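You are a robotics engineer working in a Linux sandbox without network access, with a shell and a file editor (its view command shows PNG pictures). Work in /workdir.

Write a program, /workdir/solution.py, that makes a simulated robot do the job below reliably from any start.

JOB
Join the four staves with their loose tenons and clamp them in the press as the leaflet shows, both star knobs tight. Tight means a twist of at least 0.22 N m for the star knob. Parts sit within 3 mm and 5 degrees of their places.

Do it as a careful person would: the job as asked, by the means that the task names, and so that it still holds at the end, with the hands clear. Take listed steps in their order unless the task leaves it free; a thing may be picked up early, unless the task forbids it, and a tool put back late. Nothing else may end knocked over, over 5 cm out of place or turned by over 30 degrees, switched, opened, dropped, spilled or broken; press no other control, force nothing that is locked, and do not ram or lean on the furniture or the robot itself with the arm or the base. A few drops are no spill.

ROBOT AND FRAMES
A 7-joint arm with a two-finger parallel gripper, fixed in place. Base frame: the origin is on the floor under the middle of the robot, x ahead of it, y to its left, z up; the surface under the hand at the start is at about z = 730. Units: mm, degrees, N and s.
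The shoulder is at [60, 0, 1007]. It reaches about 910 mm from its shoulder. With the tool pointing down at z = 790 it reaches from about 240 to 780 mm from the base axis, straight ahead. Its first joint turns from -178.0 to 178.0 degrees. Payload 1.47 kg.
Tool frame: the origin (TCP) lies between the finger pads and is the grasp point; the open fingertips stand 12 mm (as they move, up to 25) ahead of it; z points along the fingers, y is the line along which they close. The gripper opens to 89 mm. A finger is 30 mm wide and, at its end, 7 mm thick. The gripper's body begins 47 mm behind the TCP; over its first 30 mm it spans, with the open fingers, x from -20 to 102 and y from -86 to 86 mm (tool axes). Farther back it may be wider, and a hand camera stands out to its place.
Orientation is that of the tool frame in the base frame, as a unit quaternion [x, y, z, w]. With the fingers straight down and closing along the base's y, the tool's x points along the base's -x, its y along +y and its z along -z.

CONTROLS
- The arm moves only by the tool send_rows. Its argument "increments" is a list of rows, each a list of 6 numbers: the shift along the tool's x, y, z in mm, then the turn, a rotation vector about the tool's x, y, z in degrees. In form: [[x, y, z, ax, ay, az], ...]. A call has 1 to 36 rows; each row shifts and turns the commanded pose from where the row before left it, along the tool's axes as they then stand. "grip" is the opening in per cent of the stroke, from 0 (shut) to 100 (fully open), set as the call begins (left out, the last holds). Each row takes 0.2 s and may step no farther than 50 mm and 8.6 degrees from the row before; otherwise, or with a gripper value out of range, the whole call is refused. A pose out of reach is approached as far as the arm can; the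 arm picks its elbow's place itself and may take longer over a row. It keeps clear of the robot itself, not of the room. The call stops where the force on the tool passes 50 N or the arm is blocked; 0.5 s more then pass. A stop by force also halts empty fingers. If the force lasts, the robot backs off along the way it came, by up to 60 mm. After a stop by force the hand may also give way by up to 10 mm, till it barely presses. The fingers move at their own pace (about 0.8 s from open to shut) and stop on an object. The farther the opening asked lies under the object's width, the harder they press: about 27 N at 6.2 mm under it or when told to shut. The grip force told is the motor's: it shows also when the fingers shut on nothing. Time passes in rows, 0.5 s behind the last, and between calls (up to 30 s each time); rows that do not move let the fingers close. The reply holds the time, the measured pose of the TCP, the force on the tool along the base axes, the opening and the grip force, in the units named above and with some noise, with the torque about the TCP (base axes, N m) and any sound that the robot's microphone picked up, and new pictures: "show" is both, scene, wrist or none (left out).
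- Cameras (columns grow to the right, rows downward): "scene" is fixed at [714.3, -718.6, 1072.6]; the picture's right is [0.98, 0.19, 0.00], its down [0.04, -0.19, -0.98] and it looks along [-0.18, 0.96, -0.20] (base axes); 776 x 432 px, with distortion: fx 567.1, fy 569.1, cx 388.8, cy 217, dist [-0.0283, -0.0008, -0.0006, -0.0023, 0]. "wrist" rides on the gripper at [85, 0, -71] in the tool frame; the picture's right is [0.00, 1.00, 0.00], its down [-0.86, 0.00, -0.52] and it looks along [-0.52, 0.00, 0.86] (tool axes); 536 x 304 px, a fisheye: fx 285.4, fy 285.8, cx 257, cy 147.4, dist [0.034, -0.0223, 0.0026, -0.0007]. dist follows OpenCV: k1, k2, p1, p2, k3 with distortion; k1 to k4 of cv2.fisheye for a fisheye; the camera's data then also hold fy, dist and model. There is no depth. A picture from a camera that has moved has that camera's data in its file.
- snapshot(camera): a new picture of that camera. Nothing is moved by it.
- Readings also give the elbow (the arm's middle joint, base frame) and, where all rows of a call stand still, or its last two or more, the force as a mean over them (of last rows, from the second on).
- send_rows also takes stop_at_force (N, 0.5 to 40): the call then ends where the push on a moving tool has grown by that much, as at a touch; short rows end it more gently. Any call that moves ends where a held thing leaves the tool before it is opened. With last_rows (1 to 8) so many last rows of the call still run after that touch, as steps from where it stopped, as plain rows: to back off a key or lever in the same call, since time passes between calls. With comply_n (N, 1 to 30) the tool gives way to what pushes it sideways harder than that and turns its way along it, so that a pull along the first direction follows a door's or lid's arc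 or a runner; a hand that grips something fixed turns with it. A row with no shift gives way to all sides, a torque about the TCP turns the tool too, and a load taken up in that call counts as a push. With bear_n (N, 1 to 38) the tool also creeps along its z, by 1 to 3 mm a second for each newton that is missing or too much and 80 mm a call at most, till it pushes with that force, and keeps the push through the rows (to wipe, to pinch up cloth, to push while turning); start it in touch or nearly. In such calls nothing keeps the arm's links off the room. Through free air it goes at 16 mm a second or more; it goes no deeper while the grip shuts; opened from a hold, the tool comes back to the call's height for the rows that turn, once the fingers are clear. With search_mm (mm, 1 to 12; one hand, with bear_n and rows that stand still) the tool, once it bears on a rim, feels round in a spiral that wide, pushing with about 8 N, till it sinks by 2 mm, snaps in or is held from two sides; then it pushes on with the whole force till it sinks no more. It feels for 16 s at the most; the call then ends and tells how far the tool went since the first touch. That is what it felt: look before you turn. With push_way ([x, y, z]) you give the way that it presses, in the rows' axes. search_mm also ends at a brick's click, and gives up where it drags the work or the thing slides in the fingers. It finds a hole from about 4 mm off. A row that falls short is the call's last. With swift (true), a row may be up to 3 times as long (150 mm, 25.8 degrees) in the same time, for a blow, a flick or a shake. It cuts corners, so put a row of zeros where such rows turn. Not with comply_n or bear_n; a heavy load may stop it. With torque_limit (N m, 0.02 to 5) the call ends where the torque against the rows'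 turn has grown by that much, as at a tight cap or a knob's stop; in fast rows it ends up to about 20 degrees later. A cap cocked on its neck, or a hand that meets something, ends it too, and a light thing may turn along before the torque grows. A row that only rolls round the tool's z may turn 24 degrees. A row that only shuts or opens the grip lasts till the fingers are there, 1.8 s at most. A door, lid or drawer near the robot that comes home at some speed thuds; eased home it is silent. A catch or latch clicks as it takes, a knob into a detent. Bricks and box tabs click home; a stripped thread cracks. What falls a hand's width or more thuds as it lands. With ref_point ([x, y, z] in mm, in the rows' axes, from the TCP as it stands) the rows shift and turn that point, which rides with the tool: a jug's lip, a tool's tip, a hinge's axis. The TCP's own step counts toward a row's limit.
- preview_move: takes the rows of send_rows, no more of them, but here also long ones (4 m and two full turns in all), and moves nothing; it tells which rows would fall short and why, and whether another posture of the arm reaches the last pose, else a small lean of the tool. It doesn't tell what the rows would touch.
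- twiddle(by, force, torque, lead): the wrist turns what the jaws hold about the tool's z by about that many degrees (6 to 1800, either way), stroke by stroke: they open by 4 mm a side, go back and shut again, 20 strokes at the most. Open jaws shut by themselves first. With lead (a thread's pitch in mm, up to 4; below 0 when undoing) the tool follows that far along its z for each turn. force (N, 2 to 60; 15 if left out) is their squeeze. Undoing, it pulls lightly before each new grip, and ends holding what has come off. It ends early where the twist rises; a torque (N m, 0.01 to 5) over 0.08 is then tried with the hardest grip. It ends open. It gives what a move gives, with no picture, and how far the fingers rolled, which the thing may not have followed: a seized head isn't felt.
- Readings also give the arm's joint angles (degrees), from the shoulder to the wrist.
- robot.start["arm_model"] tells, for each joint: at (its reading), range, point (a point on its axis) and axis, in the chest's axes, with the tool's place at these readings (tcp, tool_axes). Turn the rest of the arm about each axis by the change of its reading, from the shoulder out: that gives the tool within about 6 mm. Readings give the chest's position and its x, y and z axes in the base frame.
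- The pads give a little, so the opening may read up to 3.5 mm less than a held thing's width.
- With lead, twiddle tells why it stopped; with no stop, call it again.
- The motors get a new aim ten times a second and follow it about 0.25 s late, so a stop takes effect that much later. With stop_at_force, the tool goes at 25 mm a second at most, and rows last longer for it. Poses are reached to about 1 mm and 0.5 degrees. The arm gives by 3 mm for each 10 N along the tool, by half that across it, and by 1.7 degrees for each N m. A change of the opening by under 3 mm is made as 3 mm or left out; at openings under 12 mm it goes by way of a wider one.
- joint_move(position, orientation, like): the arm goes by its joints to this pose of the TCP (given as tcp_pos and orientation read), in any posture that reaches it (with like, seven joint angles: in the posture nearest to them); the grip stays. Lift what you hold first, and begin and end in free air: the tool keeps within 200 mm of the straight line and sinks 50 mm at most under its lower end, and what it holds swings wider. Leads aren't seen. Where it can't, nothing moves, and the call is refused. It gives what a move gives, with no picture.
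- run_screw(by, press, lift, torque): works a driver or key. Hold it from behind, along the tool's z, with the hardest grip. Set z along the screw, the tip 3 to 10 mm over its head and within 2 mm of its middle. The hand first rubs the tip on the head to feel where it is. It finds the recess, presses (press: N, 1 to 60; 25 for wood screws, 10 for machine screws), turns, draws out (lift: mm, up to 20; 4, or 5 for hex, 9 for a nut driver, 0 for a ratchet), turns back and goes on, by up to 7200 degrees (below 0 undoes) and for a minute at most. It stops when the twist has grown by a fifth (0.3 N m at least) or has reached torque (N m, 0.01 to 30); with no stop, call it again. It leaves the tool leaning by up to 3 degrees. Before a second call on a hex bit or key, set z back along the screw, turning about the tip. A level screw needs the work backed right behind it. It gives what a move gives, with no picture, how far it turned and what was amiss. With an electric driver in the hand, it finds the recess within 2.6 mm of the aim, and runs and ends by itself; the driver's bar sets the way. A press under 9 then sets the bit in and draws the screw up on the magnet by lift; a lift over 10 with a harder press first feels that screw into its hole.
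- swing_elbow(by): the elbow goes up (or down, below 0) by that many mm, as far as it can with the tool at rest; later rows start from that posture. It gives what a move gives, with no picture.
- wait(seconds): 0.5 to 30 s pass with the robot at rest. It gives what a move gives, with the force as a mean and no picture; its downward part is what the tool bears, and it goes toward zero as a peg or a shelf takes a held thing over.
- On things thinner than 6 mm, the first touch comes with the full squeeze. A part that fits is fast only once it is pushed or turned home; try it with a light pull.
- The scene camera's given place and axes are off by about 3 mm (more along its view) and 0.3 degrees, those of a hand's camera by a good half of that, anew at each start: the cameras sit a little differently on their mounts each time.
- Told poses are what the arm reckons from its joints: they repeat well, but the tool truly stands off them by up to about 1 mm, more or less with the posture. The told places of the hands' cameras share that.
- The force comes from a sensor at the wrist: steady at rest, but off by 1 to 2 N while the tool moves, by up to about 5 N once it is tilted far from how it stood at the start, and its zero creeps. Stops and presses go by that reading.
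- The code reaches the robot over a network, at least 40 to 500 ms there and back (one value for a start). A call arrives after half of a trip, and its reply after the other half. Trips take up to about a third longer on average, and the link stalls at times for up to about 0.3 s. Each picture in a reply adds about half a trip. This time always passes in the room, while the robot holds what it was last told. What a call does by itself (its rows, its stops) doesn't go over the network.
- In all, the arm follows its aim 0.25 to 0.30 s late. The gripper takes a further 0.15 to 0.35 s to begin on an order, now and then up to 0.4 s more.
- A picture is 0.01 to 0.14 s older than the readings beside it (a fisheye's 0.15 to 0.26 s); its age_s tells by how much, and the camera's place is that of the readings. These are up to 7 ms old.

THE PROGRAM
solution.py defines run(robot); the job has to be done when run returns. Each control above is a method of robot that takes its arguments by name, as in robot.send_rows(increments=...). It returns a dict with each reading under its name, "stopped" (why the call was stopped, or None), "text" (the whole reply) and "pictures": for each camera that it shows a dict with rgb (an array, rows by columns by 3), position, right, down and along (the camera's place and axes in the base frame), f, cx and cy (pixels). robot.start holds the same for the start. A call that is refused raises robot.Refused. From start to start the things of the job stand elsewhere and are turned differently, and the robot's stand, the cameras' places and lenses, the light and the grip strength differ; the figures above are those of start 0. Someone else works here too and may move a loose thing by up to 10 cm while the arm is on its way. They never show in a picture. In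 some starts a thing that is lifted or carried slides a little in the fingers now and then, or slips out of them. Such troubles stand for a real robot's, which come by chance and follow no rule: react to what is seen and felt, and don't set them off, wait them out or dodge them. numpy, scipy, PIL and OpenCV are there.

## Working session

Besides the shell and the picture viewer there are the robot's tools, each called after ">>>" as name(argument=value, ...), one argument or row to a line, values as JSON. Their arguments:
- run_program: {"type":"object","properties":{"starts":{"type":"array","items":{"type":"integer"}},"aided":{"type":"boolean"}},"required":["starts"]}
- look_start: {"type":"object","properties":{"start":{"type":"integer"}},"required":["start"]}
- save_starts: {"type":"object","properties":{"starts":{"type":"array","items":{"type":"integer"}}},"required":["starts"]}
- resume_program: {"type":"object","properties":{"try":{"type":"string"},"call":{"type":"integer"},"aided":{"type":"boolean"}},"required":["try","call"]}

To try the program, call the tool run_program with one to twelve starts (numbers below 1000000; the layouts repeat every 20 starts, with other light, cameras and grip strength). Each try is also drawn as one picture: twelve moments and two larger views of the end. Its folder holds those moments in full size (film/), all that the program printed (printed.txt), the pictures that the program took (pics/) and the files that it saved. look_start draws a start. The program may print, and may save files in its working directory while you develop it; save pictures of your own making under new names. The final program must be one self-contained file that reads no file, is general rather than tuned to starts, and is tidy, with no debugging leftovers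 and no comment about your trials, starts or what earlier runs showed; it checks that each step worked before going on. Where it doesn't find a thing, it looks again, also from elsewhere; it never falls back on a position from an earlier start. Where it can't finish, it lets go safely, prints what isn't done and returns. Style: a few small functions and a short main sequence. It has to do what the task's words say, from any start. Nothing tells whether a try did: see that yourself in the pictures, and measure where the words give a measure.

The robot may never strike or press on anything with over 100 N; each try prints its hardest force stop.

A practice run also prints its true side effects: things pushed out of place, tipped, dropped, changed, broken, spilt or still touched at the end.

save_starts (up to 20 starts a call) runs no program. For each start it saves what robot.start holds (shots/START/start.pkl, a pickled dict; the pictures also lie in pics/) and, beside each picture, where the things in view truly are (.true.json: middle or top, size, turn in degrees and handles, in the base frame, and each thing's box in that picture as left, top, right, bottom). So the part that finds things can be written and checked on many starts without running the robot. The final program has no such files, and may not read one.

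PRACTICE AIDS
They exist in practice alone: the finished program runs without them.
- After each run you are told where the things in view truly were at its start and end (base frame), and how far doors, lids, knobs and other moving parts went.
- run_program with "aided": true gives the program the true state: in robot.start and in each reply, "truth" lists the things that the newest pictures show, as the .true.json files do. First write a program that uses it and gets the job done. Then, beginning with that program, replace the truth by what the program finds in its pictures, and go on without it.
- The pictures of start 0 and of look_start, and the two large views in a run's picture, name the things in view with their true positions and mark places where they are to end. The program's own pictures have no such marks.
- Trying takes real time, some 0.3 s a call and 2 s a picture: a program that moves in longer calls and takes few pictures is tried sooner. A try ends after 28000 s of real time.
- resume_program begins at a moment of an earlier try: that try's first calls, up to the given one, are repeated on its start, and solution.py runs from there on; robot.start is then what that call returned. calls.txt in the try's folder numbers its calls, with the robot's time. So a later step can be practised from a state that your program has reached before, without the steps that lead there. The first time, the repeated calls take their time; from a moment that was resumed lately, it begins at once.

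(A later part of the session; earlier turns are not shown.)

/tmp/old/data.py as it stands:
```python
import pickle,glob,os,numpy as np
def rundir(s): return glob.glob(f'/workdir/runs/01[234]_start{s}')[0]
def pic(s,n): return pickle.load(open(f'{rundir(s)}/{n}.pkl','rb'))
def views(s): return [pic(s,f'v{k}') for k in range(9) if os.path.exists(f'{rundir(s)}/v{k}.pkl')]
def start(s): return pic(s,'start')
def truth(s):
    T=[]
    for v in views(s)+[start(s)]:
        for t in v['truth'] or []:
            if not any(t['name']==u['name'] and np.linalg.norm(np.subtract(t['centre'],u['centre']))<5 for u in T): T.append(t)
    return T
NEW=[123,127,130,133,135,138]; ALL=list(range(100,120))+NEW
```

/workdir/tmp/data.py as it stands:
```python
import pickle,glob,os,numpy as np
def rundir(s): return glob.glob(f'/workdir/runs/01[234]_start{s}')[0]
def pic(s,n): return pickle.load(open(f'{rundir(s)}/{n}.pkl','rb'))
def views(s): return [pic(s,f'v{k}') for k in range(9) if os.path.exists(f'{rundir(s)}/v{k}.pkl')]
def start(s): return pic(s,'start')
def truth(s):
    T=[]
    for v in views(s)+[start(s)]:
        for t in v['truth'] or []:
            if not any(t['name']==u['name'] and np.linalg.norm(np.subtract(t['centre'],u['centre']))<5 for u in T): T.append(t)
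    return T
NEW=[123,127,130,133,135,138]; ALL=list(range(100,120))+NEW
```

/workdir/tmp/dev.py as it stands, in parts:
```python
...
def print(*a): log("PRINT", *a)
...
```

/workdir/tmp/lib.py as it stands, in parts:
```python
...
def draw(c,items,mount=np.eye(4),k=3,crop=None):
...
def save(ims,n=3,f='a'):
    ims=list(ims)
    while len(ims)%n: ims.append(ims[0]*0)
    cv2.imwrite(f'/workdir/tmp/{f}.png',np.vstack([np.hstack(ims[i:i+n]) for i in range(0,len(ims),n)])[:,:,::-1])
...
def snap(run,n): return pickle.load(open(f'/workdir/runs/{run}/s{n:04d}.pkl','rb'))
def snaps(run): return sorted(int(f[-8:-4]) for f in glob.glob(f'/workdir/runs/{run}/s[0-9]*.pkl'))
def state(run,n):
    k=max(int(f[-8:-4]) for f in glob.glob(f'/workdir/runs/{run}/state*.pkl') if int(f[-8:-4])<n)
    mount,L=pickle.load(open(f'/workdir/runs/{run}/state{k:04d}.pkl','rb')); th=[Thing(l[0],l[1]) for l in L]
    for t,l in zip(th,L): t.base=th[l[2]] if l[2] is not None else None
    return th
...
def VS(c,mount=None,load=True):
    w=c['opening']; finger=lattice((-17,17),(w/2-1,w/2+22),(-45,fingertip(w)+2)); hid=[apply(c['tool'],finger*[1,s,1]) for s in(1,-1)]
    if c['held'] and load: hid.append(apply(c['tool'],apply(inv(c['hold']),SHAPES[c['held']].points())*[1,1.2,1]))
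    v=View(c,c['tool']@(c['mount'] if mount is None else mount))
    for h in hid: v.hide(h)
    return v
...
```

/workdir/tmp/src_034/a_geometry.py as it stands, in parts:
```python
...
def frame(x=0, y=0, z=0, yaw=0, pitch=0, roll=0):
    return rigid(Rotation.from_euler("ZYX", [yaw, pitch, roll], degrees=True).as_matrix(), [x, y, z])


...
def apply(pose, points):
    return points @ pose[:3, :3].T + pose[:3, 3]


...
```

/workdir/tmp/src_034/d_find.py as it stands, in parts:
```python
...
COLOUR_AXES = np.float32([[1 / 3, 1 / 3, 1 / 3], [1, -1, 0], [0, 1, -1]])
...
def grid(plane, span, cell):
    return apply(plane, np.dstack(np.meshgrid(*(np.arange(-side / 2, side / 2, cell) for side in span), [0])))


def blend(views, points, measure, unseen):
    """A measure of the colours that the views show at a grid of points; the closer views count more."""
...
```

```bash
cd /workdir; cat src/h_work.py; cat tmp/build.py; cat tmp/f.sh; cat tmp/lib.py; cat tmp/p6.py
```

```text
# ---------------------------------------------------------------- handling the parts

NUDGES = np.array(sorted(product(range(-2, 3), range(-2, 3), (0, 1, -1)), key=norm)[:31]) * [1.2, 0.9, 0.4]
THREAD_PITCH, THREAD_TRAVEL = 1.25, 7.5
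SEATING_TWIST, TIGHT_TWIST = 0.35, 0.45
SHORT, DRAG, NEAR, FAR_OUT = 1.5, 25, 45, 770


def descend(arm, tool, **options):
    """Come down from the travelling height to hover over a pose of the tool."""
    way, hover = way_up(arm, tool, arm.load()), drawn_in(arm, raised(tool, HOVER if arm.part else LOOKOUT))
    if arm.part and arm.part.shape.long and arm.pose[:3, 2] @ tool[:3, 2] < 0.8:
        arm.go(drawn_in(arm, raised(arm.pose, HOVER)))
    travel(arm, way[-1])
    arm.go(*(pose for pose in way[-2::-1] if pose[2, 3] > hover[2, 3]), hover, **options)


def ascend(arm):
    if apply(arm.pose, np.r_[hand_points(0), arm.load()])[:, 2].min() < TRAVEL_HEIGHT - 20:
        arm.go(*way_up(arm, arm.pose, arm.load()))


def lower(arm, tool):
    """Come down until the fingers or their load touch, which they should with the tool at about this pose."""
    arm.glide(raised(tool, 6), step=max(4, apart(arm.aim, tool) / 30), stop_at_force=5)
    if not arm.stopped:
        arm.glide(raised(tool, -6), step=1.5, stop_at_force=2.5)


def close_on(arm, things, part, grasp):
    """Check the part's place from close by, and shut the fingers on it. Returns the tool's pose in its frame."""
    descend(arm, part.pose @ grasp.face @ grasp.hold, grip=100 * grasp.opening / STROKE)
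    landmark = part.base if part.name == "tenon" and part.base else part
    views = [arm.look()]
    there = correct(views, things, landmark)
    expect(tenon_shows(views, things, part) if grasp.thin else there, f"the {landmark.name} is not where it was seen")
    tool = part.pose @ grasp.face @ grasp.hold
    arm.go(*way_up(arm, tool, arm.load())[2::-1])
    if grasp.thin:
        lower(arm, tool)
        part.pose = raised(part.pose, (arm.pose - tool)[2, 3] + 1)
    else:
        arm.glide(tool, step=5, stop_at_force=8)
        expect(apart(arm.pose, tool) < 3, f"the fingers were held up over the {part.name}")
    arm.grip(0)
    part.missed = not 0.8 * grasp.width - 1 < arm.opening < grasp.width + 3
    expect(not part.missed, f"the fingers did not close on the {part.name} properly")
    return settled(grasp.face, inv(part.pose @ grasp.face) @ arm.pose)


def take(arm, things, part, grasp):
    arm.hold, arm.part = close_on(arm, things, part, grasp), part
    arm.glide(raised(arm.pose, 20), step=7)
    ascend(arm)
    part.base = None


def carry(arm, things, goals):
    """Bring the held part over the handiest of some goals. Returns whether the hand fits at any.

    The part is never held quite as planned, so the hand may stop a little short of the goal.
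    """
    part, goals = arm.part, [raised(goal, SHORT) for goal in goals]
    goal = easiest_goal(arm, part, arm.hold, round(arm.opening), goals, besides(things, part))[1]
    if goal is not None:
        part.pose = raised(goal, -SHORT)
        descend(arm, part.pose @ arm.hold)
    return goal is not None


def let_go(arm):
    """Open the fingers, draw them back and rise until the part shows below them."""
    arm.part = None
    arm.grip(arm.opening + RELEASE)
    back = arm.pose @ frame(z=-25)
    arm.go(back, *way_up(arm, back, arm.load())[:3])


def set_aside(arm, things):
    """Put the held part down on the mat, in the handiest posture that the hold allows."""
    part = arm.part
    expect(any(carry(arm, things, goals) for goals in resting_poses(part, besides(things, part))),
           f"there is no place to put the {part.name} down")
    lower(arm, part.pose @ arm.hold)
    let_go(arm)
    ascend(arm)


def touch(arm, tool, start, end, force):
    """Lower the held part gently, between two heights of the tool over a pose. Returns the height at which it rests."""
    above = raised(tool, start)
    arm.glide(raised(arm.pose, max(0, (above - arm.pose)[2, 3])), above, step=2.5)
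    arm.glide(raised(tool, end), step=1.5, stop_at_force=force)
    return (arm.pose - tool)[2, 3]


def feel_round(arm):
    """Bear down on the held part and move it round until it sinks."""
    arm.send([STILL] * 3, bear_n=10, search_mm=4, push_way=(-arm.pose[2, :3]).tolist())
    arm.aim = arm.pose


def find_way_in(arm, goal, rim):
    """Try at and around a goal until the held part sinks past the rim. Returns whether it did.

    The bar is touched more lightly than it takes to tip it in the fingers: tipped, it would lock on a rod.
    """
    tips = arm.part.name == "bar"
    for count, (x, y, yaw) in enumerate(NUDGES):
        height = touch(arm, goal @ frame(x, y, yaw=yaw) @ arm.hold, rim + 5, rim - 7, 1.5 if tips else 2.5)
        if height < rim - 5.5 and not (tips and arm.stopped):
            return True
        if count % 7 == 6 and len(arm.part.shape.holes_below) < 2:
            feel_round(arm)
            if (arm.pose - goal @ arm.hold)[2, 3] < rim - 5:
                return True
    return False


def push_home(arm, level):
    """Push the held part on until the tool is down to a level, or no farther, if the part has slid in the fingers.

    Where it sticks it is worked loose, except for a stave on its tenons: that would twist the stack.
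    """
    on_tenons = arm.part.name in STAVES and arm.part.shape.holes_below
    for attempt in range(2 if on_tenons else 7):
        gap = arm.pose[2, 3] - level
        if gap > 2 and attempt in (2, 4, 5):
            feel_round(arm)
        elif gap > 1.5:
            arm.glide(raised(arm.pose, -gap - 1), step=2, stop_at_force=5)


def seat(arm, goal, depth):
    """Feel how high the rim of the held part's place is, find the way in and push the part home."""
    tool = goal @ arm.hold
    rim = touch(arm, tool @ frame(y=6), depth + 12, depth - 10, 2.5)
    if abs(rim - depth) > 2.5:
        rim = touch(arm, tool @ frame(y=6), rim + 5, depth - 10, 7)
    expect(rim > depth - 9 and find_way_in(arm, goal, rim), f"the {arm.part.name} found no way in")
    push_home(arm, tool[2, 3] + rim - depth)


def goal_of(things, step):
    return named(things, step.landmark).pose @ frame(step.x, 0, step.z)


def confirm(views, things, part, step):
    """Whether a part is seen in its place in the press; if so, it belongs to the press from now on."""
    press, goal = named(things, "press"), goal_of(things, step)
    if part.name == "knob":
        goal = frame(*goal[:3, 3], heading(part.pose[:, 0]))
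    met, pose = recognise(views, part.shape, goal)
    tipped_met, tipped, _ = fit(views, part.shape, goal, [4, 4, 4, 0.01, 4, 4], (10, 8, 6, 4, 3, 2, 2))
    if part.shape.long and tipped_met > met + 0.05 and not lies_flat(tipped):
        part.pose = tipped
    elif fills_hole(views, goal) if part.name == "tenon" else met > SEEN and apart(pose, goal) < 3.5:
        part.pose, part.base = goal, press
    return part.base is press


def install(arm, things, part, step):
    """Fit the held part, let go of it and see that it sits in its place."""
    views = watch_press(arm, things)
    expect(carry(arm, things, alike(part, goal_of(things, step))), f"the hand cannot bring the {part.name} to its place")
    turn = inv(goal_of(things, step)) @ part.pose
    correct(views + [arm.look()], things, named(things, step.landmark))
    seat(arm, goal_of(things, step) @ turn, step.depth)
    let_go(arm)
    views = [arm.look()]
    ascend(arm)
    expect(confirm(views, things, part, step), f"the {part.name} does not sit in its place")


def drag_clear(arm, things, part):
    """Draw a small part away from what hems it in, under the tips of the shut fingers."""
    others, points = besides(things, part), apply(part.pose, part.shape.points())
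    way = max((frame(*shift) for shift in circle(2 * DRAG, 24)),
              key=lambda way: room(np.linspace(points, apply(way, points), 4)[1:].reshape(-1, 3), others[1:], 1).min())
    options = []
    for shift, yaw in product((0, 10, -10, 17), range(0, 360, 15)):
        tool = frame(*points.mean(0)[:2], points[:, 2].max() + fingertip(0), yaw, 180) @ frame(shift)
        cost = awkwardness(arm, tool, 0, part, inv(part.pose) @ tool, others) + crowding(arm, way @ tool, hand_points(0), others)
        options.append((cost + abs(shift), tool))
    cost, tool = min(options, key=score_of)
    expect(cost < np.inf and not part.shape.long, f"the hand cannot get at the {part.name}")
    descend(arm, tool, grip=0)
    lower(arm, tool)
    arm.glide(way @ arm.pose, step=2, bear_n=4, push_way=(-arm.pose[2, :3]).tolist())
    arm.aim, part.pose = arm.pose, way @ part.pose
    ascend(arm)
    arm.grip(RELEASE)


def rearrange(arm, things, part):
    """Move a part that lies awkwardly, so that it lies handier. If it is hemmed in, move a neighbour, or else drag it."""
    points = apply(part.pose, part.shape.points())
    loose = [(room(points, [thing], 1).min(), thing) for thing in things if thing.shape.bite and not thing.base and thing is not part]
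    for thing in [part] + [thing for gap, thing in sorted(loose, key=score_of) if gap < 70]:
        if thing is not part:
            locate(arm, things, thing)
        others = besides(things, thing)
        for goals in resting_poses(thing, others):
            if grasp := easiest_grasp(arm, thing, goals, others):
                take(arm, things, thing, grasp)
                return set_aside(arm, things)
    drag_clear(arm, things, part)


def draw_near(arm, things):
    """Fetch the parts that lie far out, while the arm still gets past the press to them."""
    for part in things:
        if part.shape.bite and not part.base and norm((part.pose[:3, 3] - SHOULDER)[:2]) > FAR_OUT:
            locate(arm, things, part)
            rearrange(arm, things, part)


def choose(things, step):
    """The part for a step: one about in its place, else a lost one, else the nearest; a stubborn one has to wait."""
    press, goal = named(things, "press"), goal_of(things, step)
    loose = [thing for thing in things if thing.name == step.part and thing.base is not press]
    return min(loose, key=lambda thing: (apart(thing.pose, goal) > NEAR, thing.tries // 3, not thing.missed, apart(thing.pose, goal)))


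def assemble(arm, things, step):
    """Fetch the part of a step and fit it."""
    part = choose(things, step)
    part.tries += 1
    if apart(part.pose, goal_of(things, step)) < NEAR:
        locate_press(arm, things)
        if confirm(look_at(arm, part.pose), things, part, step):
            return
    for _ in range(5):
        if part.base and (part.missed or not fills_hole(locate(arm, things, part.base), part.pose)):
            part.base, part.missed = None, True
        if not part.base:
            locate(arm, things, part)
        goals = alike(part, goal_of(things, step)) if abs(part.pose[2, 2]) > 0.96 or not part.shape.round else []
        if grasp := easiest_grasp(arm, part, goals, besides(things, part), 40):
            take(arm, things, part, grasp)
            return install(arm, things, part, step)
        rearrange(arm, things, part)
    raise Trouble(f"the {part.name} does not come to lie handily")


def stroke(arm, travel, idle):
    """Turn the gripped knob as far as the wrist goes, or down by so much. Returns whether it came tight.

    A stop springs back enough to ease the knob again, so the last degrees go in steps, with the twist read at rest.
    """
    count = 6 * min(int((150 - arm.angles[6]) / 60), 1 + int(6 * travel / THREAD_PITCH))
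    rows = [[0, 0, 1, 0, 0, 0]] + [[0, 0, THREAD_PITCH / 36, 0, 0, 10]] * count + [[0, 0, -1, 0, 0, 0], STILL]
    arm.send(rows, torque_limit=SEATING_TWIST)
    for _ in range(12 if "torque" in arm.stopped else 0):
        arm.send([[0, 0, 0, 0, 0, 2], STILL])
        if arm.twist - idle > TIGHT_TWIST:
            return True
    return False


def regrip(arm, knob, hold):
    """Open the fingers, wind the wrist back by whole lobes of the star and shut them on its flats again."""
    lobes = int((arm.angles[6] + 168) / 60)
    arm.grip(knob.shape.length + RELEASE)
    arm.send([[0, 0, 0, 0, 0, -20]] * 3 * lobes + [STILL])
    arm.aim = arm.pose
    arm.go(knob.pose @ hold @ frame(yaw=-60 * lobes))
    arm.grip(0)


def screw_down(arm, things, step, travel):
    """Turn a knob until it is so far down its rod, or tight. Returns whether it is tight, and how far down it is."""
    watch_press(arm, things)
    goal, idle = goal_of(things, step), arm.twist
    knob = min((thing for thing in things if thing.name == "knob"), key=lambda thing: apart(thing.pose, goal))
    plain = [(arm.solve(knob.pose @ grasp.face @ grasp.hold), grasp) for grasp in grasps(knob.shape) if grasp.cost == 0]
    hold = close_on(arm, things, knob, min(plain, key=lambda pair: np.inf if pair[0] is None else pair[0][6])[1])
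    while True:
        wrist = arm.angles[6]
        tight = stroke(arm, travel - (goal - knob.pose)[2, 3], idle)
        arm.aim, sunk = arm.pose, THREAD_PITCH * (arm.angles[6] - wrist) / 360
        knob.pose = frame(*knob.pose[:3, 3] - [0, 0, sunk], heading((arm.pose @ inv(hold))[:, 0]))
        if tight or (goal - knob.pose)[2, 3] > travel:
            break
        regrip(arm, knob, hold)
    if not tight:
        arm.glide(raised(arm.pose, 4), step=1, stop_at_force=3)
    on_thread, down = tight or arm.stopped, (goal - knob.pose)[2, 3]
    arm.grip(knob.shape.length + RELEASE)
    ascend(arm)
    if not on_thread:
        knob.pose = raised(knob.pose, down)
        raise Trouble("a knob has not taken its thread")
    return tight, down


def run_down(arm, things, step):
    """Bring a knob nearly onto its spacer, so that tightening the other one cannot lever the bar up."""
    screw_down(arm, things, step, THREAD_TRAVEL - 1)


def tighten(arm, things, step):
    tight, down = screw_down(arm, things, step, THREAD_TRAVEL + 3)
    expect(tight and down > THREAD_TRAVEL - 3, "a knob is not down and tight")


def free_hand(arm, things):
    """Bring the hand up, empty; a part that it holds is put down on the mat."""
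    if arm.squeezing and not arm.part:
        arm.grip(arm.opening + RELEASE)
    ascend(arm)
    if arm.part:
        set_aside(arm, things)


def persevere(arm, things, task, *details):
    """Carry out a task, taking it up again after trouble. Returns whether it is done."""
    for _ in range(8):
        try:
            free_hand(arm, things)
            task(arm, things, *details)
            return True
        except Exception as trouble:
            print(trouble)
            arm.aim = arm.pose
    return False


def give_up(arm, things, tasks):
    """Leave the hand empty, if need be by setting its load down where it is, and tell what is left undone."""
    with suppress(Exception):
        free_hand(arm, things)
    with suppress(Exception):
        if arm.part:
            lower(arm, raised(arm.pose, TABLE_HEIGHT - apply(arm.pose, arm.load())[:, 2].min()))
            let_go(arm)
    for task, *steps in tasks:
        print("not done:", task.__name__, *(step.part for step in steps))


def run(robot):
    arm, things = Arm(robot), []
    left, right = CLAMP[-2:]
    tasks = [(survey,), *((assemble, step) for step in BOARD), (draw_near,), *((assemble, step) for step in CLAMP),
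             (run_down, right), *((tighten, step) for step in (left, right) * 2)]
    while tasks and persevere(arm, things, *tasks[0]):
        tasks.pop(0)
    if tasks:
        give_up(arm, things, tasks)
import sys,glob
s=''.join(open(f).read() for f in sorted(glob.glob('/workdir/src/[a-z]_*.py')))
for f in sys.argv[1:]: s+=open(f'/workdir/tmp/{f}.py').read()
open('/workdir/solution.py','w').write(s); compile(s,'s','exec'); print(s.count('\n'),'lines')
#!/bin/bash
sed -n $2,$3p /workdir/runs/$1/log.txt | grep -v "wait\|snap$" | sed -e 's/ e\[[^]]*\]//' -e 's/ M\[[^]]*\]//' -e 's/mean force.*//' -e 's/np.float64//' -e 's/ J3 [-0-9.]*//' -e "s/{'grip': (*\([0-9]*\)[.0-9]*)*}/g\1/" -e "s/{'stop_at_force': \([0-9.]*\)}/f\1/" -e 's/stopped in row \([0-9]*\): the force on the tool changed.*/STOP\1/' -e 's/ t[0-9]* \[/ [/' -e 's/ ([0-9.]*s)//' -e 's/\.0\([], ]\)/\1/g' -e 's/, / /g' -e 's/  */ /g' -e 's/\[ /[/g' | cut -c1-${4:-140}
import sys,glob; sys.path.insert(0,'/workdir/tmp')
from data import *
exec(''.join(open(f).read() for f in sorted(glob.glob('/workdir/src/[a-z]_*.py'))))
np.set_printoptions(precision=2,suppress=True,linewidth=200)
JOB=BOARD+CLAMP
NAME={'walnut stave':'walnut','maple stave':'maple','cherry stave':'cherry','beech stave':'beech','clamp bar':'bar','nylon spacer':'spacer','star knob':'knob','panel press':'press','tenon block':'block','loose tenon':'tenon','striped board parts board':'mat','striped board leaflet':'leaflet'}
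def tpose(t):
    z=782 if t['name']=='panel press' else t['foot_top_z'][1]
    if t['tilt']>10: z=t['centre'][2]
    return frame(*t['centre'][:2],z,t['yaw'])
def toolof(c): return rigid(c['R'],c['tcp'])
def fingers(c):
    w=c['opening']/2; g=np.array(list(product(np.linspace(-17,17,3),(-1,22),np.linspace(-45,15+max(0,(89-2*w)/4),5))))
    return [apply(toolof(c),(g+[0,w,0])*[1,s,1]) for s in(1,-1)]
def camof(c): return rigid(np.transpose([c[k] for k in('right','down','along')]),c['position'])
def OV(c,hid,mount):
    v=View(c,camof(c)@mount)
    for h in hid: v.hide(h)
    return v
def V(c): return OV(c,fingers(c),np.eye(4))
def draw(c,items,mount=np.eye(4),k=3,crop=None):
    v=OV(c,[],np.eye(4)); im=cv2.resize(c['rgb'],None,fx=k,fy=k,interpolation=cv2.INTER_CUBIC); im=(255*(im/255)**.7).astype(np.uint8)
    for shape,pose in items:
        M=inv(v.camera@mount if norm(mount[:3,3])<20 else c['tool']@mount)@pose; P,T,A,B=shape.edges.transpose(1,0,2); r=P-inv(M)[:3,3]; seen=np.minimum((r*A).sum(1),(r*B).sum(1))<0
        q=(v.pixels(apply(M,P[seen]))+.5)*k-.5
        for x,y in q: cv2.circle(im,(int(x*16),int(y*16)),16,(255,0,0),-1,cv2.LINE_AA,4)
    if crop:
        x,y=q.mean(0).astype(int); im=cv2.getRectSubPix(im,(crop,crop),(float(x),float(y)))
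    return im
def save(ims,n=3,f='a'):
    ims=list(ims)
    while len(ims)%n: ims.append(ims[0]*0)
    cv2.imwrite(f'/workdir/tmp/{f}.png',np.vstack([np.hstack(ims[i:i+n]) for i in range(0,len(ims),n)])[:,:,::-1])
_M={}
def mountof(s):
    if s not in _M:
        P0=tpose([t for t in truth(s) if t['name']=='panel press'][0])
        vs=[V(pic(s,n)) for n in('c00','c01','c02','c10','c11','c12')] if s in NEW else [V(c) for c in views(s)]
        _M[s]=fit(vs,SHAPES['press'],P0,[5,5,2,.01,.01,2,2,2,2,.2,.2,.2] if s in NEW else [.7,.7,.5,.01,.01,.1,2,2,2,.2,.2,.2],(8,6,4,3,2,2,2))[2]
    return _M[s]
def VM(s,c):
    v=V(c); v.camera=v.camera@mountof(s); return v
def snap(run,n): return pickle.load(open(f'/workdir/runs/{run}/s{n:04d}.pkl','rb'))
def snaps(run): return sorted(int(f[-8:-4]) for f in glob.glob(f'/workdir/runs/{run}/s[0-9]*.pkl'))
def state(run,n):
    k=max(int(f[-8:-4]) for f in glob.glob(f'/workdir/runs/{run}/state*.pkl') if int(f[-8:-4])<n)
    mount,L=pickle.load(open(f'/workdir/runs/{run}/state{k:04d}.pkl','rb')); th=[Thing(l[0],l[1]) for l in L]
    for t,l in zip(th,L): t.base=th[l[2]] if l[2] is not None else None
    return th
_RM={}
def runmount(run):
    if run not in _RM:
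        ns=snaps(run); m=snap(run,ns[-1])['mount']
        if norm(m[:3,3])<20:
            P=named(state(run,130),'press').pose
            cs=[c for c in(snap(run,n) for n in ns if n<60) if norm(apply(inv(P),c['tool'][:3,3])[:2]*[1,6])<40]
            m0=inv(cs[0]['tool'])@camof(cs[0])
            m=m0@fit([VS(c,m0) for c in cs],SHAPES['press'],P,[5,5,2,.01,.01,2,3,3,3,.3,.3,.3],(8,6,4,3,2,2,2))[2]
        _RM[run]=m
    return _RM[run]
def VS(c,mount=None,load=True):
    w=c['opening']; finger=lattice((-17,17),(w/2-1,w/2+22),(-45,fingertip(w)+2)); hid=[apply(c['tool'],finger*[1,s,1]) for s in(1,-1)]
    if c['held'] and load: hid.append(apply(c['tool'],apply(inv(c['hold']),SHAPES[c['held']].points())*[1,1.2,1]))
    v=View(c,c['tool']@(c['mount'] if mount is None else mount))
    for h in hid: v.hide(h)
    return v
def tr(c,name,pose):
    ts=[t for t in c['truth'] if NAME.get(t['name'])==name]
    if not ts: return None
    m=apply(pose,np.array([0,0,-SHAPES[name].height/2])); t=min(ts,key=lambda t:norm(m-t['centre']))
    d=pose[:3,:3].T@(t['centre']-m)
    if name=='press': d[2]-=93
    return np.r_[d,(t['yaw']-heading(pose[:,0])+90)%180-90]
from p1 import *
def setup(run,n):
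    r=R(); r.start=pickle.load(open(f'/workdir/runs/{run}/start.pkl','rb')); arm=Arm(r)
    things=state(run,n); arm.walls=[Thing('sill',things[0].pose@SILL_FROM_MAT)]
    return arm,things
def why(arm,things,part,lim=60):
    others=besides(things,part); out=[]
    for g in grasps(part.shape):
        hold=g.face@g.hold; tool=part.pose@hold
        if slants(part.pose,hold)[0]==np.inf: continue
        a=arm.solve(tool); P=apply(tool,hand_points(g.opening))
        if a is None: continue
        line=f'lean {180-tilt(g.hold):.0f} dir {heading(tool[:,2]):.0f} c{g.cost:.0f} s{slants(part.pose,hold)[0]} z{P[:,2].min():.0f} J4 {round(a[3])} J7 {round(a[6])} wall {room(P,arm.walls,1).min():.0f} things {room(P,others).min():.0f} c{crowding(arm,tool,hand_points(g.opening),others):.0f}'
        for w in way_up(arm,tool,np.zeros((0,3))): line+=f' | {apart(w,raised(tool,(w-tool)[2,3])):.0f} {crowding(arm,w,hand_points(g.opening),others):.0f}'
        out.append(line)
    print('\n'.join(out[:lim]))
if __name__=='__main__':
    arm,things=setup('019_start319',410); part=[t for t in things if t.name=='spacer']; part=max(part,key=lambda t:t.pose[0,3]); print(part.pose[:3,3],[(t.name,t.pose[:3,3]) for t in things if t.name in('block','knob','leaflet')])
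    why(arm,things,part,30)
```

```bash
cd /workdir; cat tmp/q4.py; cat tmp/dev.py; for s in 496 497 499 500 503 504; do echo == $s; grep -n "^PRINT" runs/034_start$s/log.txt | grep -v "not done" | cut -c1-100; done
```

```text
from lib import *
run=sys.argv[1]; a,b=int(sys.argv[2]),int(sys.argv[3]); names=sys.argv[4].split(',')
last=None
for n in snaps(run):
    if a<=n<=b:
        c=snap(run,n); L=' | '.join(f"{NAME[t['name']][:3]} {' '.join(str(int(x)) for x in t['centre'])} y{t['yaw']:.0f} t{t['tilt']}" for t in c['truth'] if NAME.get(t['name']) in names)
        if L!=last: print(n,L)
        last=L


# ================================================================ DEV ONLY
import pickle, time, traceback, builtins
np.set_printoptions(precision=1, suppress=True, linewidth=200)
_LOG = open("log.txt", "w")
_NAME = {'walnut stave':'walnut','maple stave':'maple','cherry stave':'cherry','beech stave':'beech','clamp bar':'bar','nylon spacer':'spacer','star knob':'knob','panel press':'press','tenon block':'block','loose tenon':'tenon'}
class _S: arm = None; things = None; n = 0; truth = None; call = 0; t = 0; depth = 0
def log(*a): builtins.print(*a, file=_LOG, flush=True)
def print(*a): log("PRINT", *a)
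def _p(pose): return f"{pose[:3,3]} y{heading(pose[:,0]):.1f} t{tilt(pose):.1f}"
def _true(name, pose):
    c = apply(pose, np.array([0, 0, -SHAPES[name].height / 2]))
    ts = [t for t in _S.truth or [] if _NAME.get(t['name']) == name]
    if not ts: return "T-"
    t = min(ts, key=lambda t: norm(c - t['centre']))
    return f"T{t['centre']} y{t['yaw']} t{t['tilt']} d(local){pose[:3,:3].T @ (t['centre'] - c)}"
class _Proxy:
    def __init__(s, robot): s._r = robot; s.start = robot.start; s.Refused = robot.Refused; pickle.dump(robot.start, open("start.pkl", "wb"))
    def __getattr__(s, name):
        def call(**k):
            _S.call += 1
            try: o = getattr(s._r, name)(**k)
            except Exception as e: log(_S.call, name, "EXC", e); raise
            if o.get("truth") is not None: _S.truth = o["truth"]
            if name == "snapshot":
                a = _S.arm; pic = dict(o["pictures"][k["camera"]]); pic.update(tool=a.pose, opening=a.opening, truth=o.get("truth"), mount=a.mount, hold=a.hold if a.part else None, held=a.part and a.part.name, tcp=a.pose[:3,3], R=a.pose[:3,:3])
                pickle.dump(pic, open(f"s{_S.call:04d}.pkl", "wb")); log(f"  {_S.call} snap", *([a.part.name, _true(a.part.name, a.pose @ inv(a.hold))] if a.part else []))
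            else:
                ex = [l for l in o['text'].split('\n') if l and l.split(':')[0] not in ('time','tcp_pos','orientation','ft_force','moment','opening','finger_force','joint angles','elbow','chest position','chest axes',"joints allow a turn about the tool's z of", "stopped")]
                opts = {x: y for x, y in k.items() if x not in ('increments', 'position', 'orientation', 'like', 'seconds', 'push_way')}
                err = np.array(o['tcp_pos']) - _S.arm.aim[:3, 3] if _S.arm else ''
                if name != "wait" or ex: log(f"  {_S.call} {name[:4]}{len(k.get('increments', '')) or ''} {opts or ''} t{o['time']:.0f} {o['tcp_pos']} e{err} F{o['ft_force']} M{o['moment']} op{o['opening']}{'/%.0f' % o['finger_force'] if k.get('grip') == 0 else ''} J3 {o['joint angles'][2]} J7 {o['joint angles'][6]}", o['stopped'] or '', *ex)
            return o
        return call
def _wrap(name, say):
    f = globals()[name]
    def g(*a, **k):
        t0 = time.process_time()
        r = f(*a, **k); s = say(r, *a, **k)
        if s: log(f"{name}: {s} ({time.process_time()-t0:.1f}s)")
        return r
    globals()[name] = g
def _enter(name, say):
    f = globals()[name]
    def g(*a, **k):
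        log(f"> {name} {say(*a, **k)} @call {_S.call}"); return f(*a, **k)
    globals()[name] = g
_shape_name = lambda shape: next(n for n, s in SHAPES.items() if s.colour is shape.colour)
_find0 = find
def find(*a, **k):
    _S.depth += 1
    try: return _find0(*a, **k)
    finally: _S.depth -= 1
_wrap("find", lambda r, views, name, *a: f"{name} " + ("None" if r[1] is None else f"met {r[0]:.2f} " + _p(r[1]) + " " + _true(name, r[1])))
_wrap("refit", lambda r, views, shape, guess: not _S.depth and f"{_shape_name(shape)} met {r[0]:.2f} {_p(r[1])} moved {to_row(inv(guess) @ r[1])[[0,1,2,5]]} {_true(_shape_name(shape), r[1])}")
_wrap("easiest_grasp", lambda r, arm, part, *a: "None" if r is None else f"cost {r.cost:.1f} face {r.face[:3,2].round()} lean {180-tilt(r.hold):.0f} at {r.hold[:3,3]} open {r.opening:.0f}")
_wrap("calibrate", lambda r, arm, press: f"{to_row(r).round(2).tolist()} {_p(press.pose)} {_true('press', press.pose)}")
_wrap("darkness_of_holes", lambda r, *a: abs(r) < 0.1 and f"{r:.2f}")
_enter("locate", lambda arm, things, thing: thing.name)
_enter("seat", lambda arm, goal, depth: f"{arm.part.name} tool goal {(goal @ arm.hold)[:3,3]}")
_wrap("touch", lambda r, arm, tool, *a, **k: f"{r:.1f} off {to_row(inv(tool) @ arm.pose)[[0,1,5]]}")
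_enter("set_aside", lambda *a: "")
_persevere0 = persevere
def persevere(arm, things, task, *a):
    log(f"==== {task.__name__} {a} @call {_S.call}")
    pickle.dump((arm.mount, [(t.name, t.pose, things.index(t.base) if t.base else None) for t in things]), open(f"state{_S.call:04d}.pkl", "wb"))
    return _persevere0(arm, things, task, *a)
_init0 = Arm.__init__
def _init(s, robot): _init0(s, robot); _S.arm = s
Arm.__init__ = _init
_run0 = run
def run(robot):
    try: _run0(_Proxy(robot)); log("END")
    except Exception as e: log(traceback.format_exc()); builtins.print("CRASH", _S.call, repr(e))
== 496
194:PRINT the tenon slipped out of the fingers
492:PRINT the cherry slipped out of the fingers
833:PRINT the spacer slipped out of the fingers
993:PRINT the knob slipped out of the fingers
1077:PRINT the knob is nowhere to be seen
1163:PRINT the knob is nowhere to be seen
1256:PRINT the knob is not where it was seen
1343:PRINT the knob is nowhere to be seen
1429:PRINT the knob is nowhere to be seen
1525:PRINT the knob is not where it was seen
1622:PRINT the knob is not where it was seen
== 497
231:PRINT the fingers were held up over the maple
386:PRINT the cherry slipped out of the fingers
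418:PRINT the cherry slipped out of the fingers
584:PRINT the tenon slipped out of the fingers
651:PRINT the fingers did not close on the tenon properly
751:PRINT the tenon is not where it was seen
848:PRINT the tenon is not where it was seen
945:PRINT the tenon is not where it was seen
1042:PRINT the tenon is not where it was seen
1139:PRINT the tenon is not where it was seen
1236:PRINT the tenon is not where it was seen
== 499
147:PRINT the tenon slipped out of the fingers
615:PRINT the beech slipped out of the fingers
746:PRINT the beech found no way in
861:PRINT the fingers did not close on the spacer properly
876:PRINT the hand cannot get at the spacer
889:PRINT the hand cannot get at the spacer
902:PRINT the hand cannot get at the spacer
915:PRINT the hand cannot get at the spacer
928:PRINT the hand cannot get at the spacer
941:PRINT the hand cannot get at the spacer
954:PRINT the hand cannot get at the spacer
== 500
279:PRINT the tenon slipped out of the fingers
384:PRINT the tenon is not where it was seen
495:PRINT the cherry slipped out of the fingers
639:PRINT the tenon is not where it was seen
774:PRINT the hand cannot get at the tenon
870:PRINT the tenon is not where it was seen
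967:PRINT the tenon is not where it was seen
1064:PRINT the tenon is not where it was seen
1162:PRINT the tenon is not where it was seen
1263:PRINT the tenon is not where it was seen
1457:PRINT the tenon is not where it was seen
1556:PRINT the tenon is not where it was seen
== 503
179:PRINT the tenon slipped out of the fingers
223:PRINT the hand cannot get at the tenon
237:PRINT the hand cannot get at the tenon
304:PRINT the maple slipped out of the fingers
535:PRINT the hand cannot get at the tenon
549:PRINT the hand cannot get at the tenon
563:PRINT the hand cannot get at the tenon
577:PRINT the hand cannot get at the tenon
591:PRINT the hand cannot get at the tenon
605:PRINT the hand cannot get at the tenon
619:PRINT the hand cannot get at the tenon
633:PRINT the hand cannot get at the tenon
== 504
149:PRINT the tenon slipped out of the fingers
463:PRINT the cherry slipped out of the fingers
487:PRINT the hand cannot get at the cherry
510:PRINT the hand cannot get at the cherry
533:PRINT the hand cannot get at the cherry
592:PRINT the hand cannot get at the cherry
615:PRINT the hand cannot get at the cherry
638:PRINT the hand cannot get at the cherry
661:PRINT the hand cannot get at the cherry
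```

```bash
cd /workdir; cat tmp/x8.py; echo; tmp/f.sh 034_start496 965 1080 150 | grep -v "^ [0-9]* join" ; echo; tmp/f.sh 034_start496 1200 1260 150| grep -v "^ [0-9]* join"; cd tmp; python q4.py 034_start496 600 800 knob
```

```text
# ---- forced drops
_rng = np.random.default_rng()
_todo = {_rng.choice(["walnut", "maple", "cherry", "beech", "beech"]), "tenon", _rng.choice(["knob", "knob", "spacer", "bar"]), _rng.choice(["knob", "spacer", "cherry", "maple"])}
_skip = {"tenon": _rng.integers(6), "spacer": _rng.integers(2), "knob": _rng.integers(2)}
_take0 = take
def take(arm, things, part, grasp):
    import sys as _sys
    if part.name not in _todo or _sys._getframe(1).f_code.co_name != "assemble": return _take0(arm, things, part, grasp)
    if _skip.get(part.name, 0) > 0:
        _skip[part.name] -= 1
        return _take0(arm, things, part, grasp)
    _todo.discard(part.name)
    arm.hold, arm.part = close_on(arm, things, part, grasp), part
    arm.glide(raised(arm.pose, 20), step=7)
    if _rng.random() < 0.6:
        h = _rng.uniform(60, 250); log("DROP lift", part.name, round(h))
        arm.go(drawn_in(arm, raised(arm.pose, h)))
    else:
        ascend(arm); part.base = None; f = _rng.uniform(0.1, 0.7); log("DROP carry", part.name, round(f, 2))
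        d = (named(things, "press").pose - arm.pose)[:3, 3] * [f, f, 0]
        travel(arm, drawn_in(arm, frame(*d) @ arm.pose))
    w = arm.opening
    arm.glide(arm.pose @ from_row(np.r_[0, 0, 0, _rng.normal(0, 3 if part.shape.long else 8, 3)]))
    try: arm.glide(frame(*_rng.normal(0, 8, 2), 40) @ arm.pose, step=7, grip=min(100, 100 * (w + 14) / STROKE))
    finally: pass
    arm.grip(0)
    raise Trouble("forced drop did not fall")
def run_down(arm, things, step): raise KeyboardInterrupt
_run1 = run
def run(robot):
    try: _run1(robot)
    except KeyboardInterrupt: log("END")
_enter("drag_clear", lambda arm, things, part: part.name)

refit: knob met 0.49 [336.1 447.3 984.1] y-40.9 t0 moved [-0.4 0.2 -0. -16.4] T[337 448 971] y-165 t0 d(local)[0.2 1.1 -1.6]
refit: knob met 0.53 [336.1 447.3 984.1] y-47.6 t0 moved [-0.5 -0.1 -0. 16.9] T[337 448 971] y-165 t0 d(local)[0.1 1.1 -1.6]
==== assemble (Step(part='knob' landmark='press' x=138 z=201 depth=7.5),) @call 705
> locate knob @call 705
find: knob met 0.76 [586.9 -93.6 764.1] y10.9 t0 T[588 -94 752] y-170 t0 d(local)[1. -0.6 -0.6]
easiest_grasp: cost 0 face [0. 0. 1.] lean 0 at [-0. 0. 9.1] open 59
 713 send8 g66 [586.7 -94 863.1] F[-0.2 0 0.4] op58.9 J7 158.1 
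refit: knob met 0.65 [587.5 -92.8 764.1] y10.4 t0 moved [0.7 0.7 -0. -0.5] T[588 -94 752] y-170 t0 d(local)[0.3 -1.3 -0.6]
refit: knob met 0.65 [587.5 -92.8 764.1] y11.2 t0 moved [0.9 0.4 -0. -19.7] T[588 -94 752] y-170 t0 d(local)[0.2 -1.3 -0.6]
refit: knob met 0.64 [587.5 -92.8 764.1] y9 t0 moved [0.4 0.9 -0. 18.2] T[588 -94 752] y-170 t0 d(local)[0.3 -1.3 -0.6]
 716 send4 [587.3 -93.2 803.1] F[0.2 0.3 0.3] op58.3 J7 158.6 
 717 send8 f8 [587.4 -93 773.2] F[0 0.2 0.3] op58.3 J7 158.3 
 718 send1 g0 [587.4 -93.1 773.5] F[0.2 0 0.3] op37.5/28 J7 158.3 
 719 send4 [587.7 -93.5 793.8] F[-0.2 0.5 0] op37.5 J7 158.3 
DROP lift knob 245
 720 send6 [587.6 -93.2 1039.7] F[-0.1 0.2 -0.2] op37.5 J7 158.9 
 721 send3 [587.5 -93.1 1040] F[0.3 0.1 0.1] op37.5 J7 171.2 
 722 send7 g57 [582.8 -90.7 1080.2] F[0.2 0.2 0] op51.5 J7 170.9 heard: thud
 723 send1 g0 [582.8 -90.8 1080] F[0.1 0.4 -0.1] op0.0/23 J7 170.9 
PRINT the knob slipped out of the fingers
 724 send1 g15 [582.8 -90.8 1080] F[0 0.3 0.1] op13.9 J7 170.9 
> locate knob @call 724
find: knob met 0.25 [457.4 -17.9 754.1] y19.4 t0 T[793 -102 741] y72 t0 d(local)[288.4 -191. -1.6]
find: knob met 0.19 [343.3 90.3 747.9] y15.4 t89.3 T[337 448 971] y-165 t0 d(local)[-154. 193.4 -330. ]
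find: knob met 0.26 [760.1 -98.3 747.6] y11.6 t95.2 T[793 -102 741] y72 t0 d(local)[20.6 26.2 16.8]
find: knob met 0.20 [756. -95.5 748.7] y-37.3 t90.5 T[793 -102 741] y72 t0 d(local)[22.7 25.3 -6.2]
find: knob met 0.27 [759.4 -98.1 748. ] y10.2 t94.7 T[793 -102 741] y72 t0 d(local)[19.6 28.1 15.8]
find: knob met 0.23 [756.1 -95.2 748.8] y-38.9 t88.9 T[793 -102 741] y72 t0 d(local)[21.4 27.1 -5.2]
PRINT the knob is nowhere to be seen
> locate knob @call 799

find: knob met 0.26 [760. -97.7 746.6] y10.6 t96.3 T[793 -102 741] y72 t0 d(local)[20.4 26.5 16. ]
find: knob met 0.21 [762.7 -97.7 749.1] y3.9 t93 T[793 -102 741] y72 t0 d(local)[23.4 20.8 15.9]
find: knob met 0.51 [129.8 314.4 749.5] y153.4 t102.6 T[337 448 971] y-165 t0 d(local)[-253.5 103. 198.5]
find: knob met 0.50 [182.4 236.9 749.7] y-61.5 t85.4 T[337 448 971] y-165 t0 d(local)[-247.1 54.9 -219.4]
easiest_grasp: None
easiest_grasp: None
easiest_grasp: cost 50 face [0. 0. 1.] lean 80 at [15.8 0. 3.9] open 64
 954 send8 g71 [179.4 235.7 855.7] F[0.5 -0.3 -0.1] op63.5 J7 -147.7 
refit: knob met 0.12 [181.7 237. 749. ] y-52.8 t87.9 moved [0.4 -0.8 0.4 2.8] T[337 448 971] y-165 t0 d(local)[-226.2 76.6 -235.2]
refit: knob met 0.15 [183.2 236.5 749.8] y-57.3 t86.2 moved [0.6 0.6 -0.4 -0.3] T[337 448 971] y-165 t0 d(local)[-214. 130.5 -222. ]
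refit: knob met 0.11 [181.9 237.8 751.9] y-131.1 t85.1 moved [-2.3 -0.5 0. -9.4] T[337 448 971] y-165 t0 d(local)[-241.9 -98. -207.8]
PRINT the knob is not where it was seen
 957 send8 [179.3 235.8 1051.3] F[0.3 0 -0.3] op63.5 J7 -149.8 
> locate knob @call 957
601 kno 588 -94 752 y-170 t0 | kno 698 20 752 y-64 t0
693 kno 588 -94 752 y-170 t0 | kno 392 208 1036 y-45 t0
697 kno 588 -94 752 y-170 t0 | kno 336 446 1031 y-165 t0
705 kno 588 -94 752 y-170 t0 | kno 337 448 971 y-165 t0
727 kno 793 -102 741 y72 t0 | kno 337 448 971 y-165 t0
```

```bash
cd /workdir/tmp; cat > q9.py <<'E'
from lib import *
run=sys.argv[1]; ns=[int(x) for x in sys.argv[2].split(',')]; 
ims=[]
th=state(run,ns[0]); mat=th[0]
for n in ns:
    n=min(snaps(run),key=lambda k:abs(k-n)); c=snap(run,n)
    im=draw(c,[],k=2); cv2.putText(im,str(n),(10,30),0,1,(255,255,0),2); ims.append(im)
save(ims,2)
if len(sys.argv)>3: print(apply(inv(mat.pose),np.array([float(x) for x in sys.argv[3].split(',')])))
E
python q9.py 034_start496 727,742,752,790 793,-102,741
```

```text
[573.58 -16.66  -0.14]
```

View /workdir/tmp/a.png

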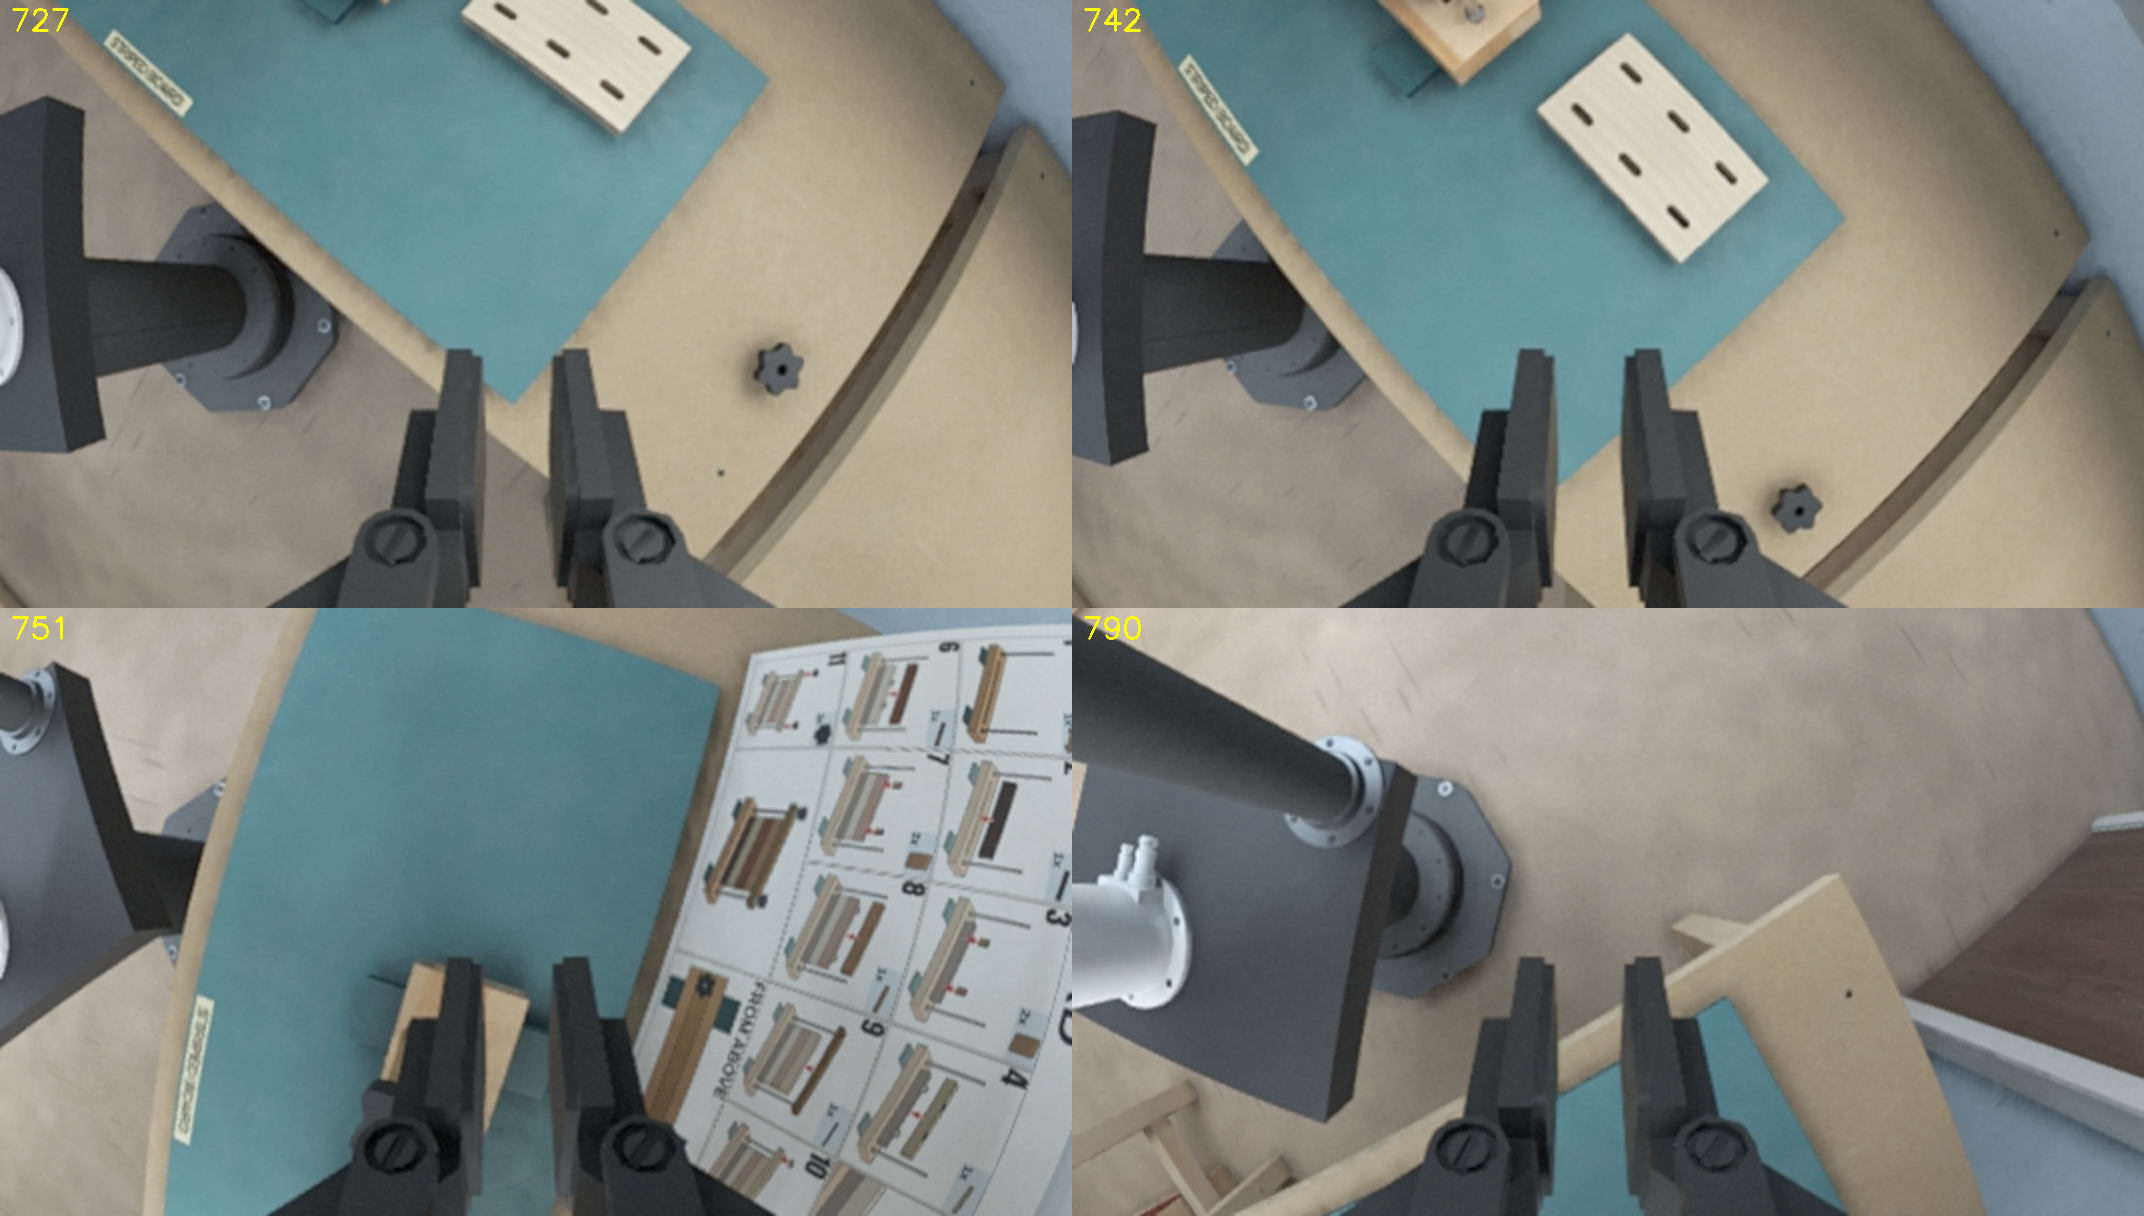

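```bash
cd /workdir/tmp; cat > q10.py <<'E'
from lib import *
ims=[]
for run in sys.argv[1:]:
    th=state(run,130); mat=th[0]
    ns=[n for n in snaps(run) if n<30]
    m=snap(run,snaps(run)[-1])['mount']
    vs=[VS(snap(run,n),m) for n in ns]
    pts=grid(mat.pose@frame(0,90,-10),(1700,760),2.5)
    im=np.dstack([blend(vs,pts,lambda c,k=k:(c@inv(COLOUR_AXES.T))[...,k],0) for k in range(3)])
    im=np.clip(np.exp(im)*[66,99,105],0,255).astype(np.uint8)[::-1].copy()
    for u in range(-800,801,100): cv2.line(im,(int((u+850)/2.5),0),(int((u+850)/2.5),12),(255,0,0),1)
    for u in (-545,545): cv2.line(im,(int((u+850)/2.5),0),(int((u+850)/2.5),400),(255,255,0),1)
    ims.append(im)
save(ims,2)
E
python q10.py 034_start496 034_start497 034_start499 034_start503 034_start504 034_start500
```

```text
(no output)
```

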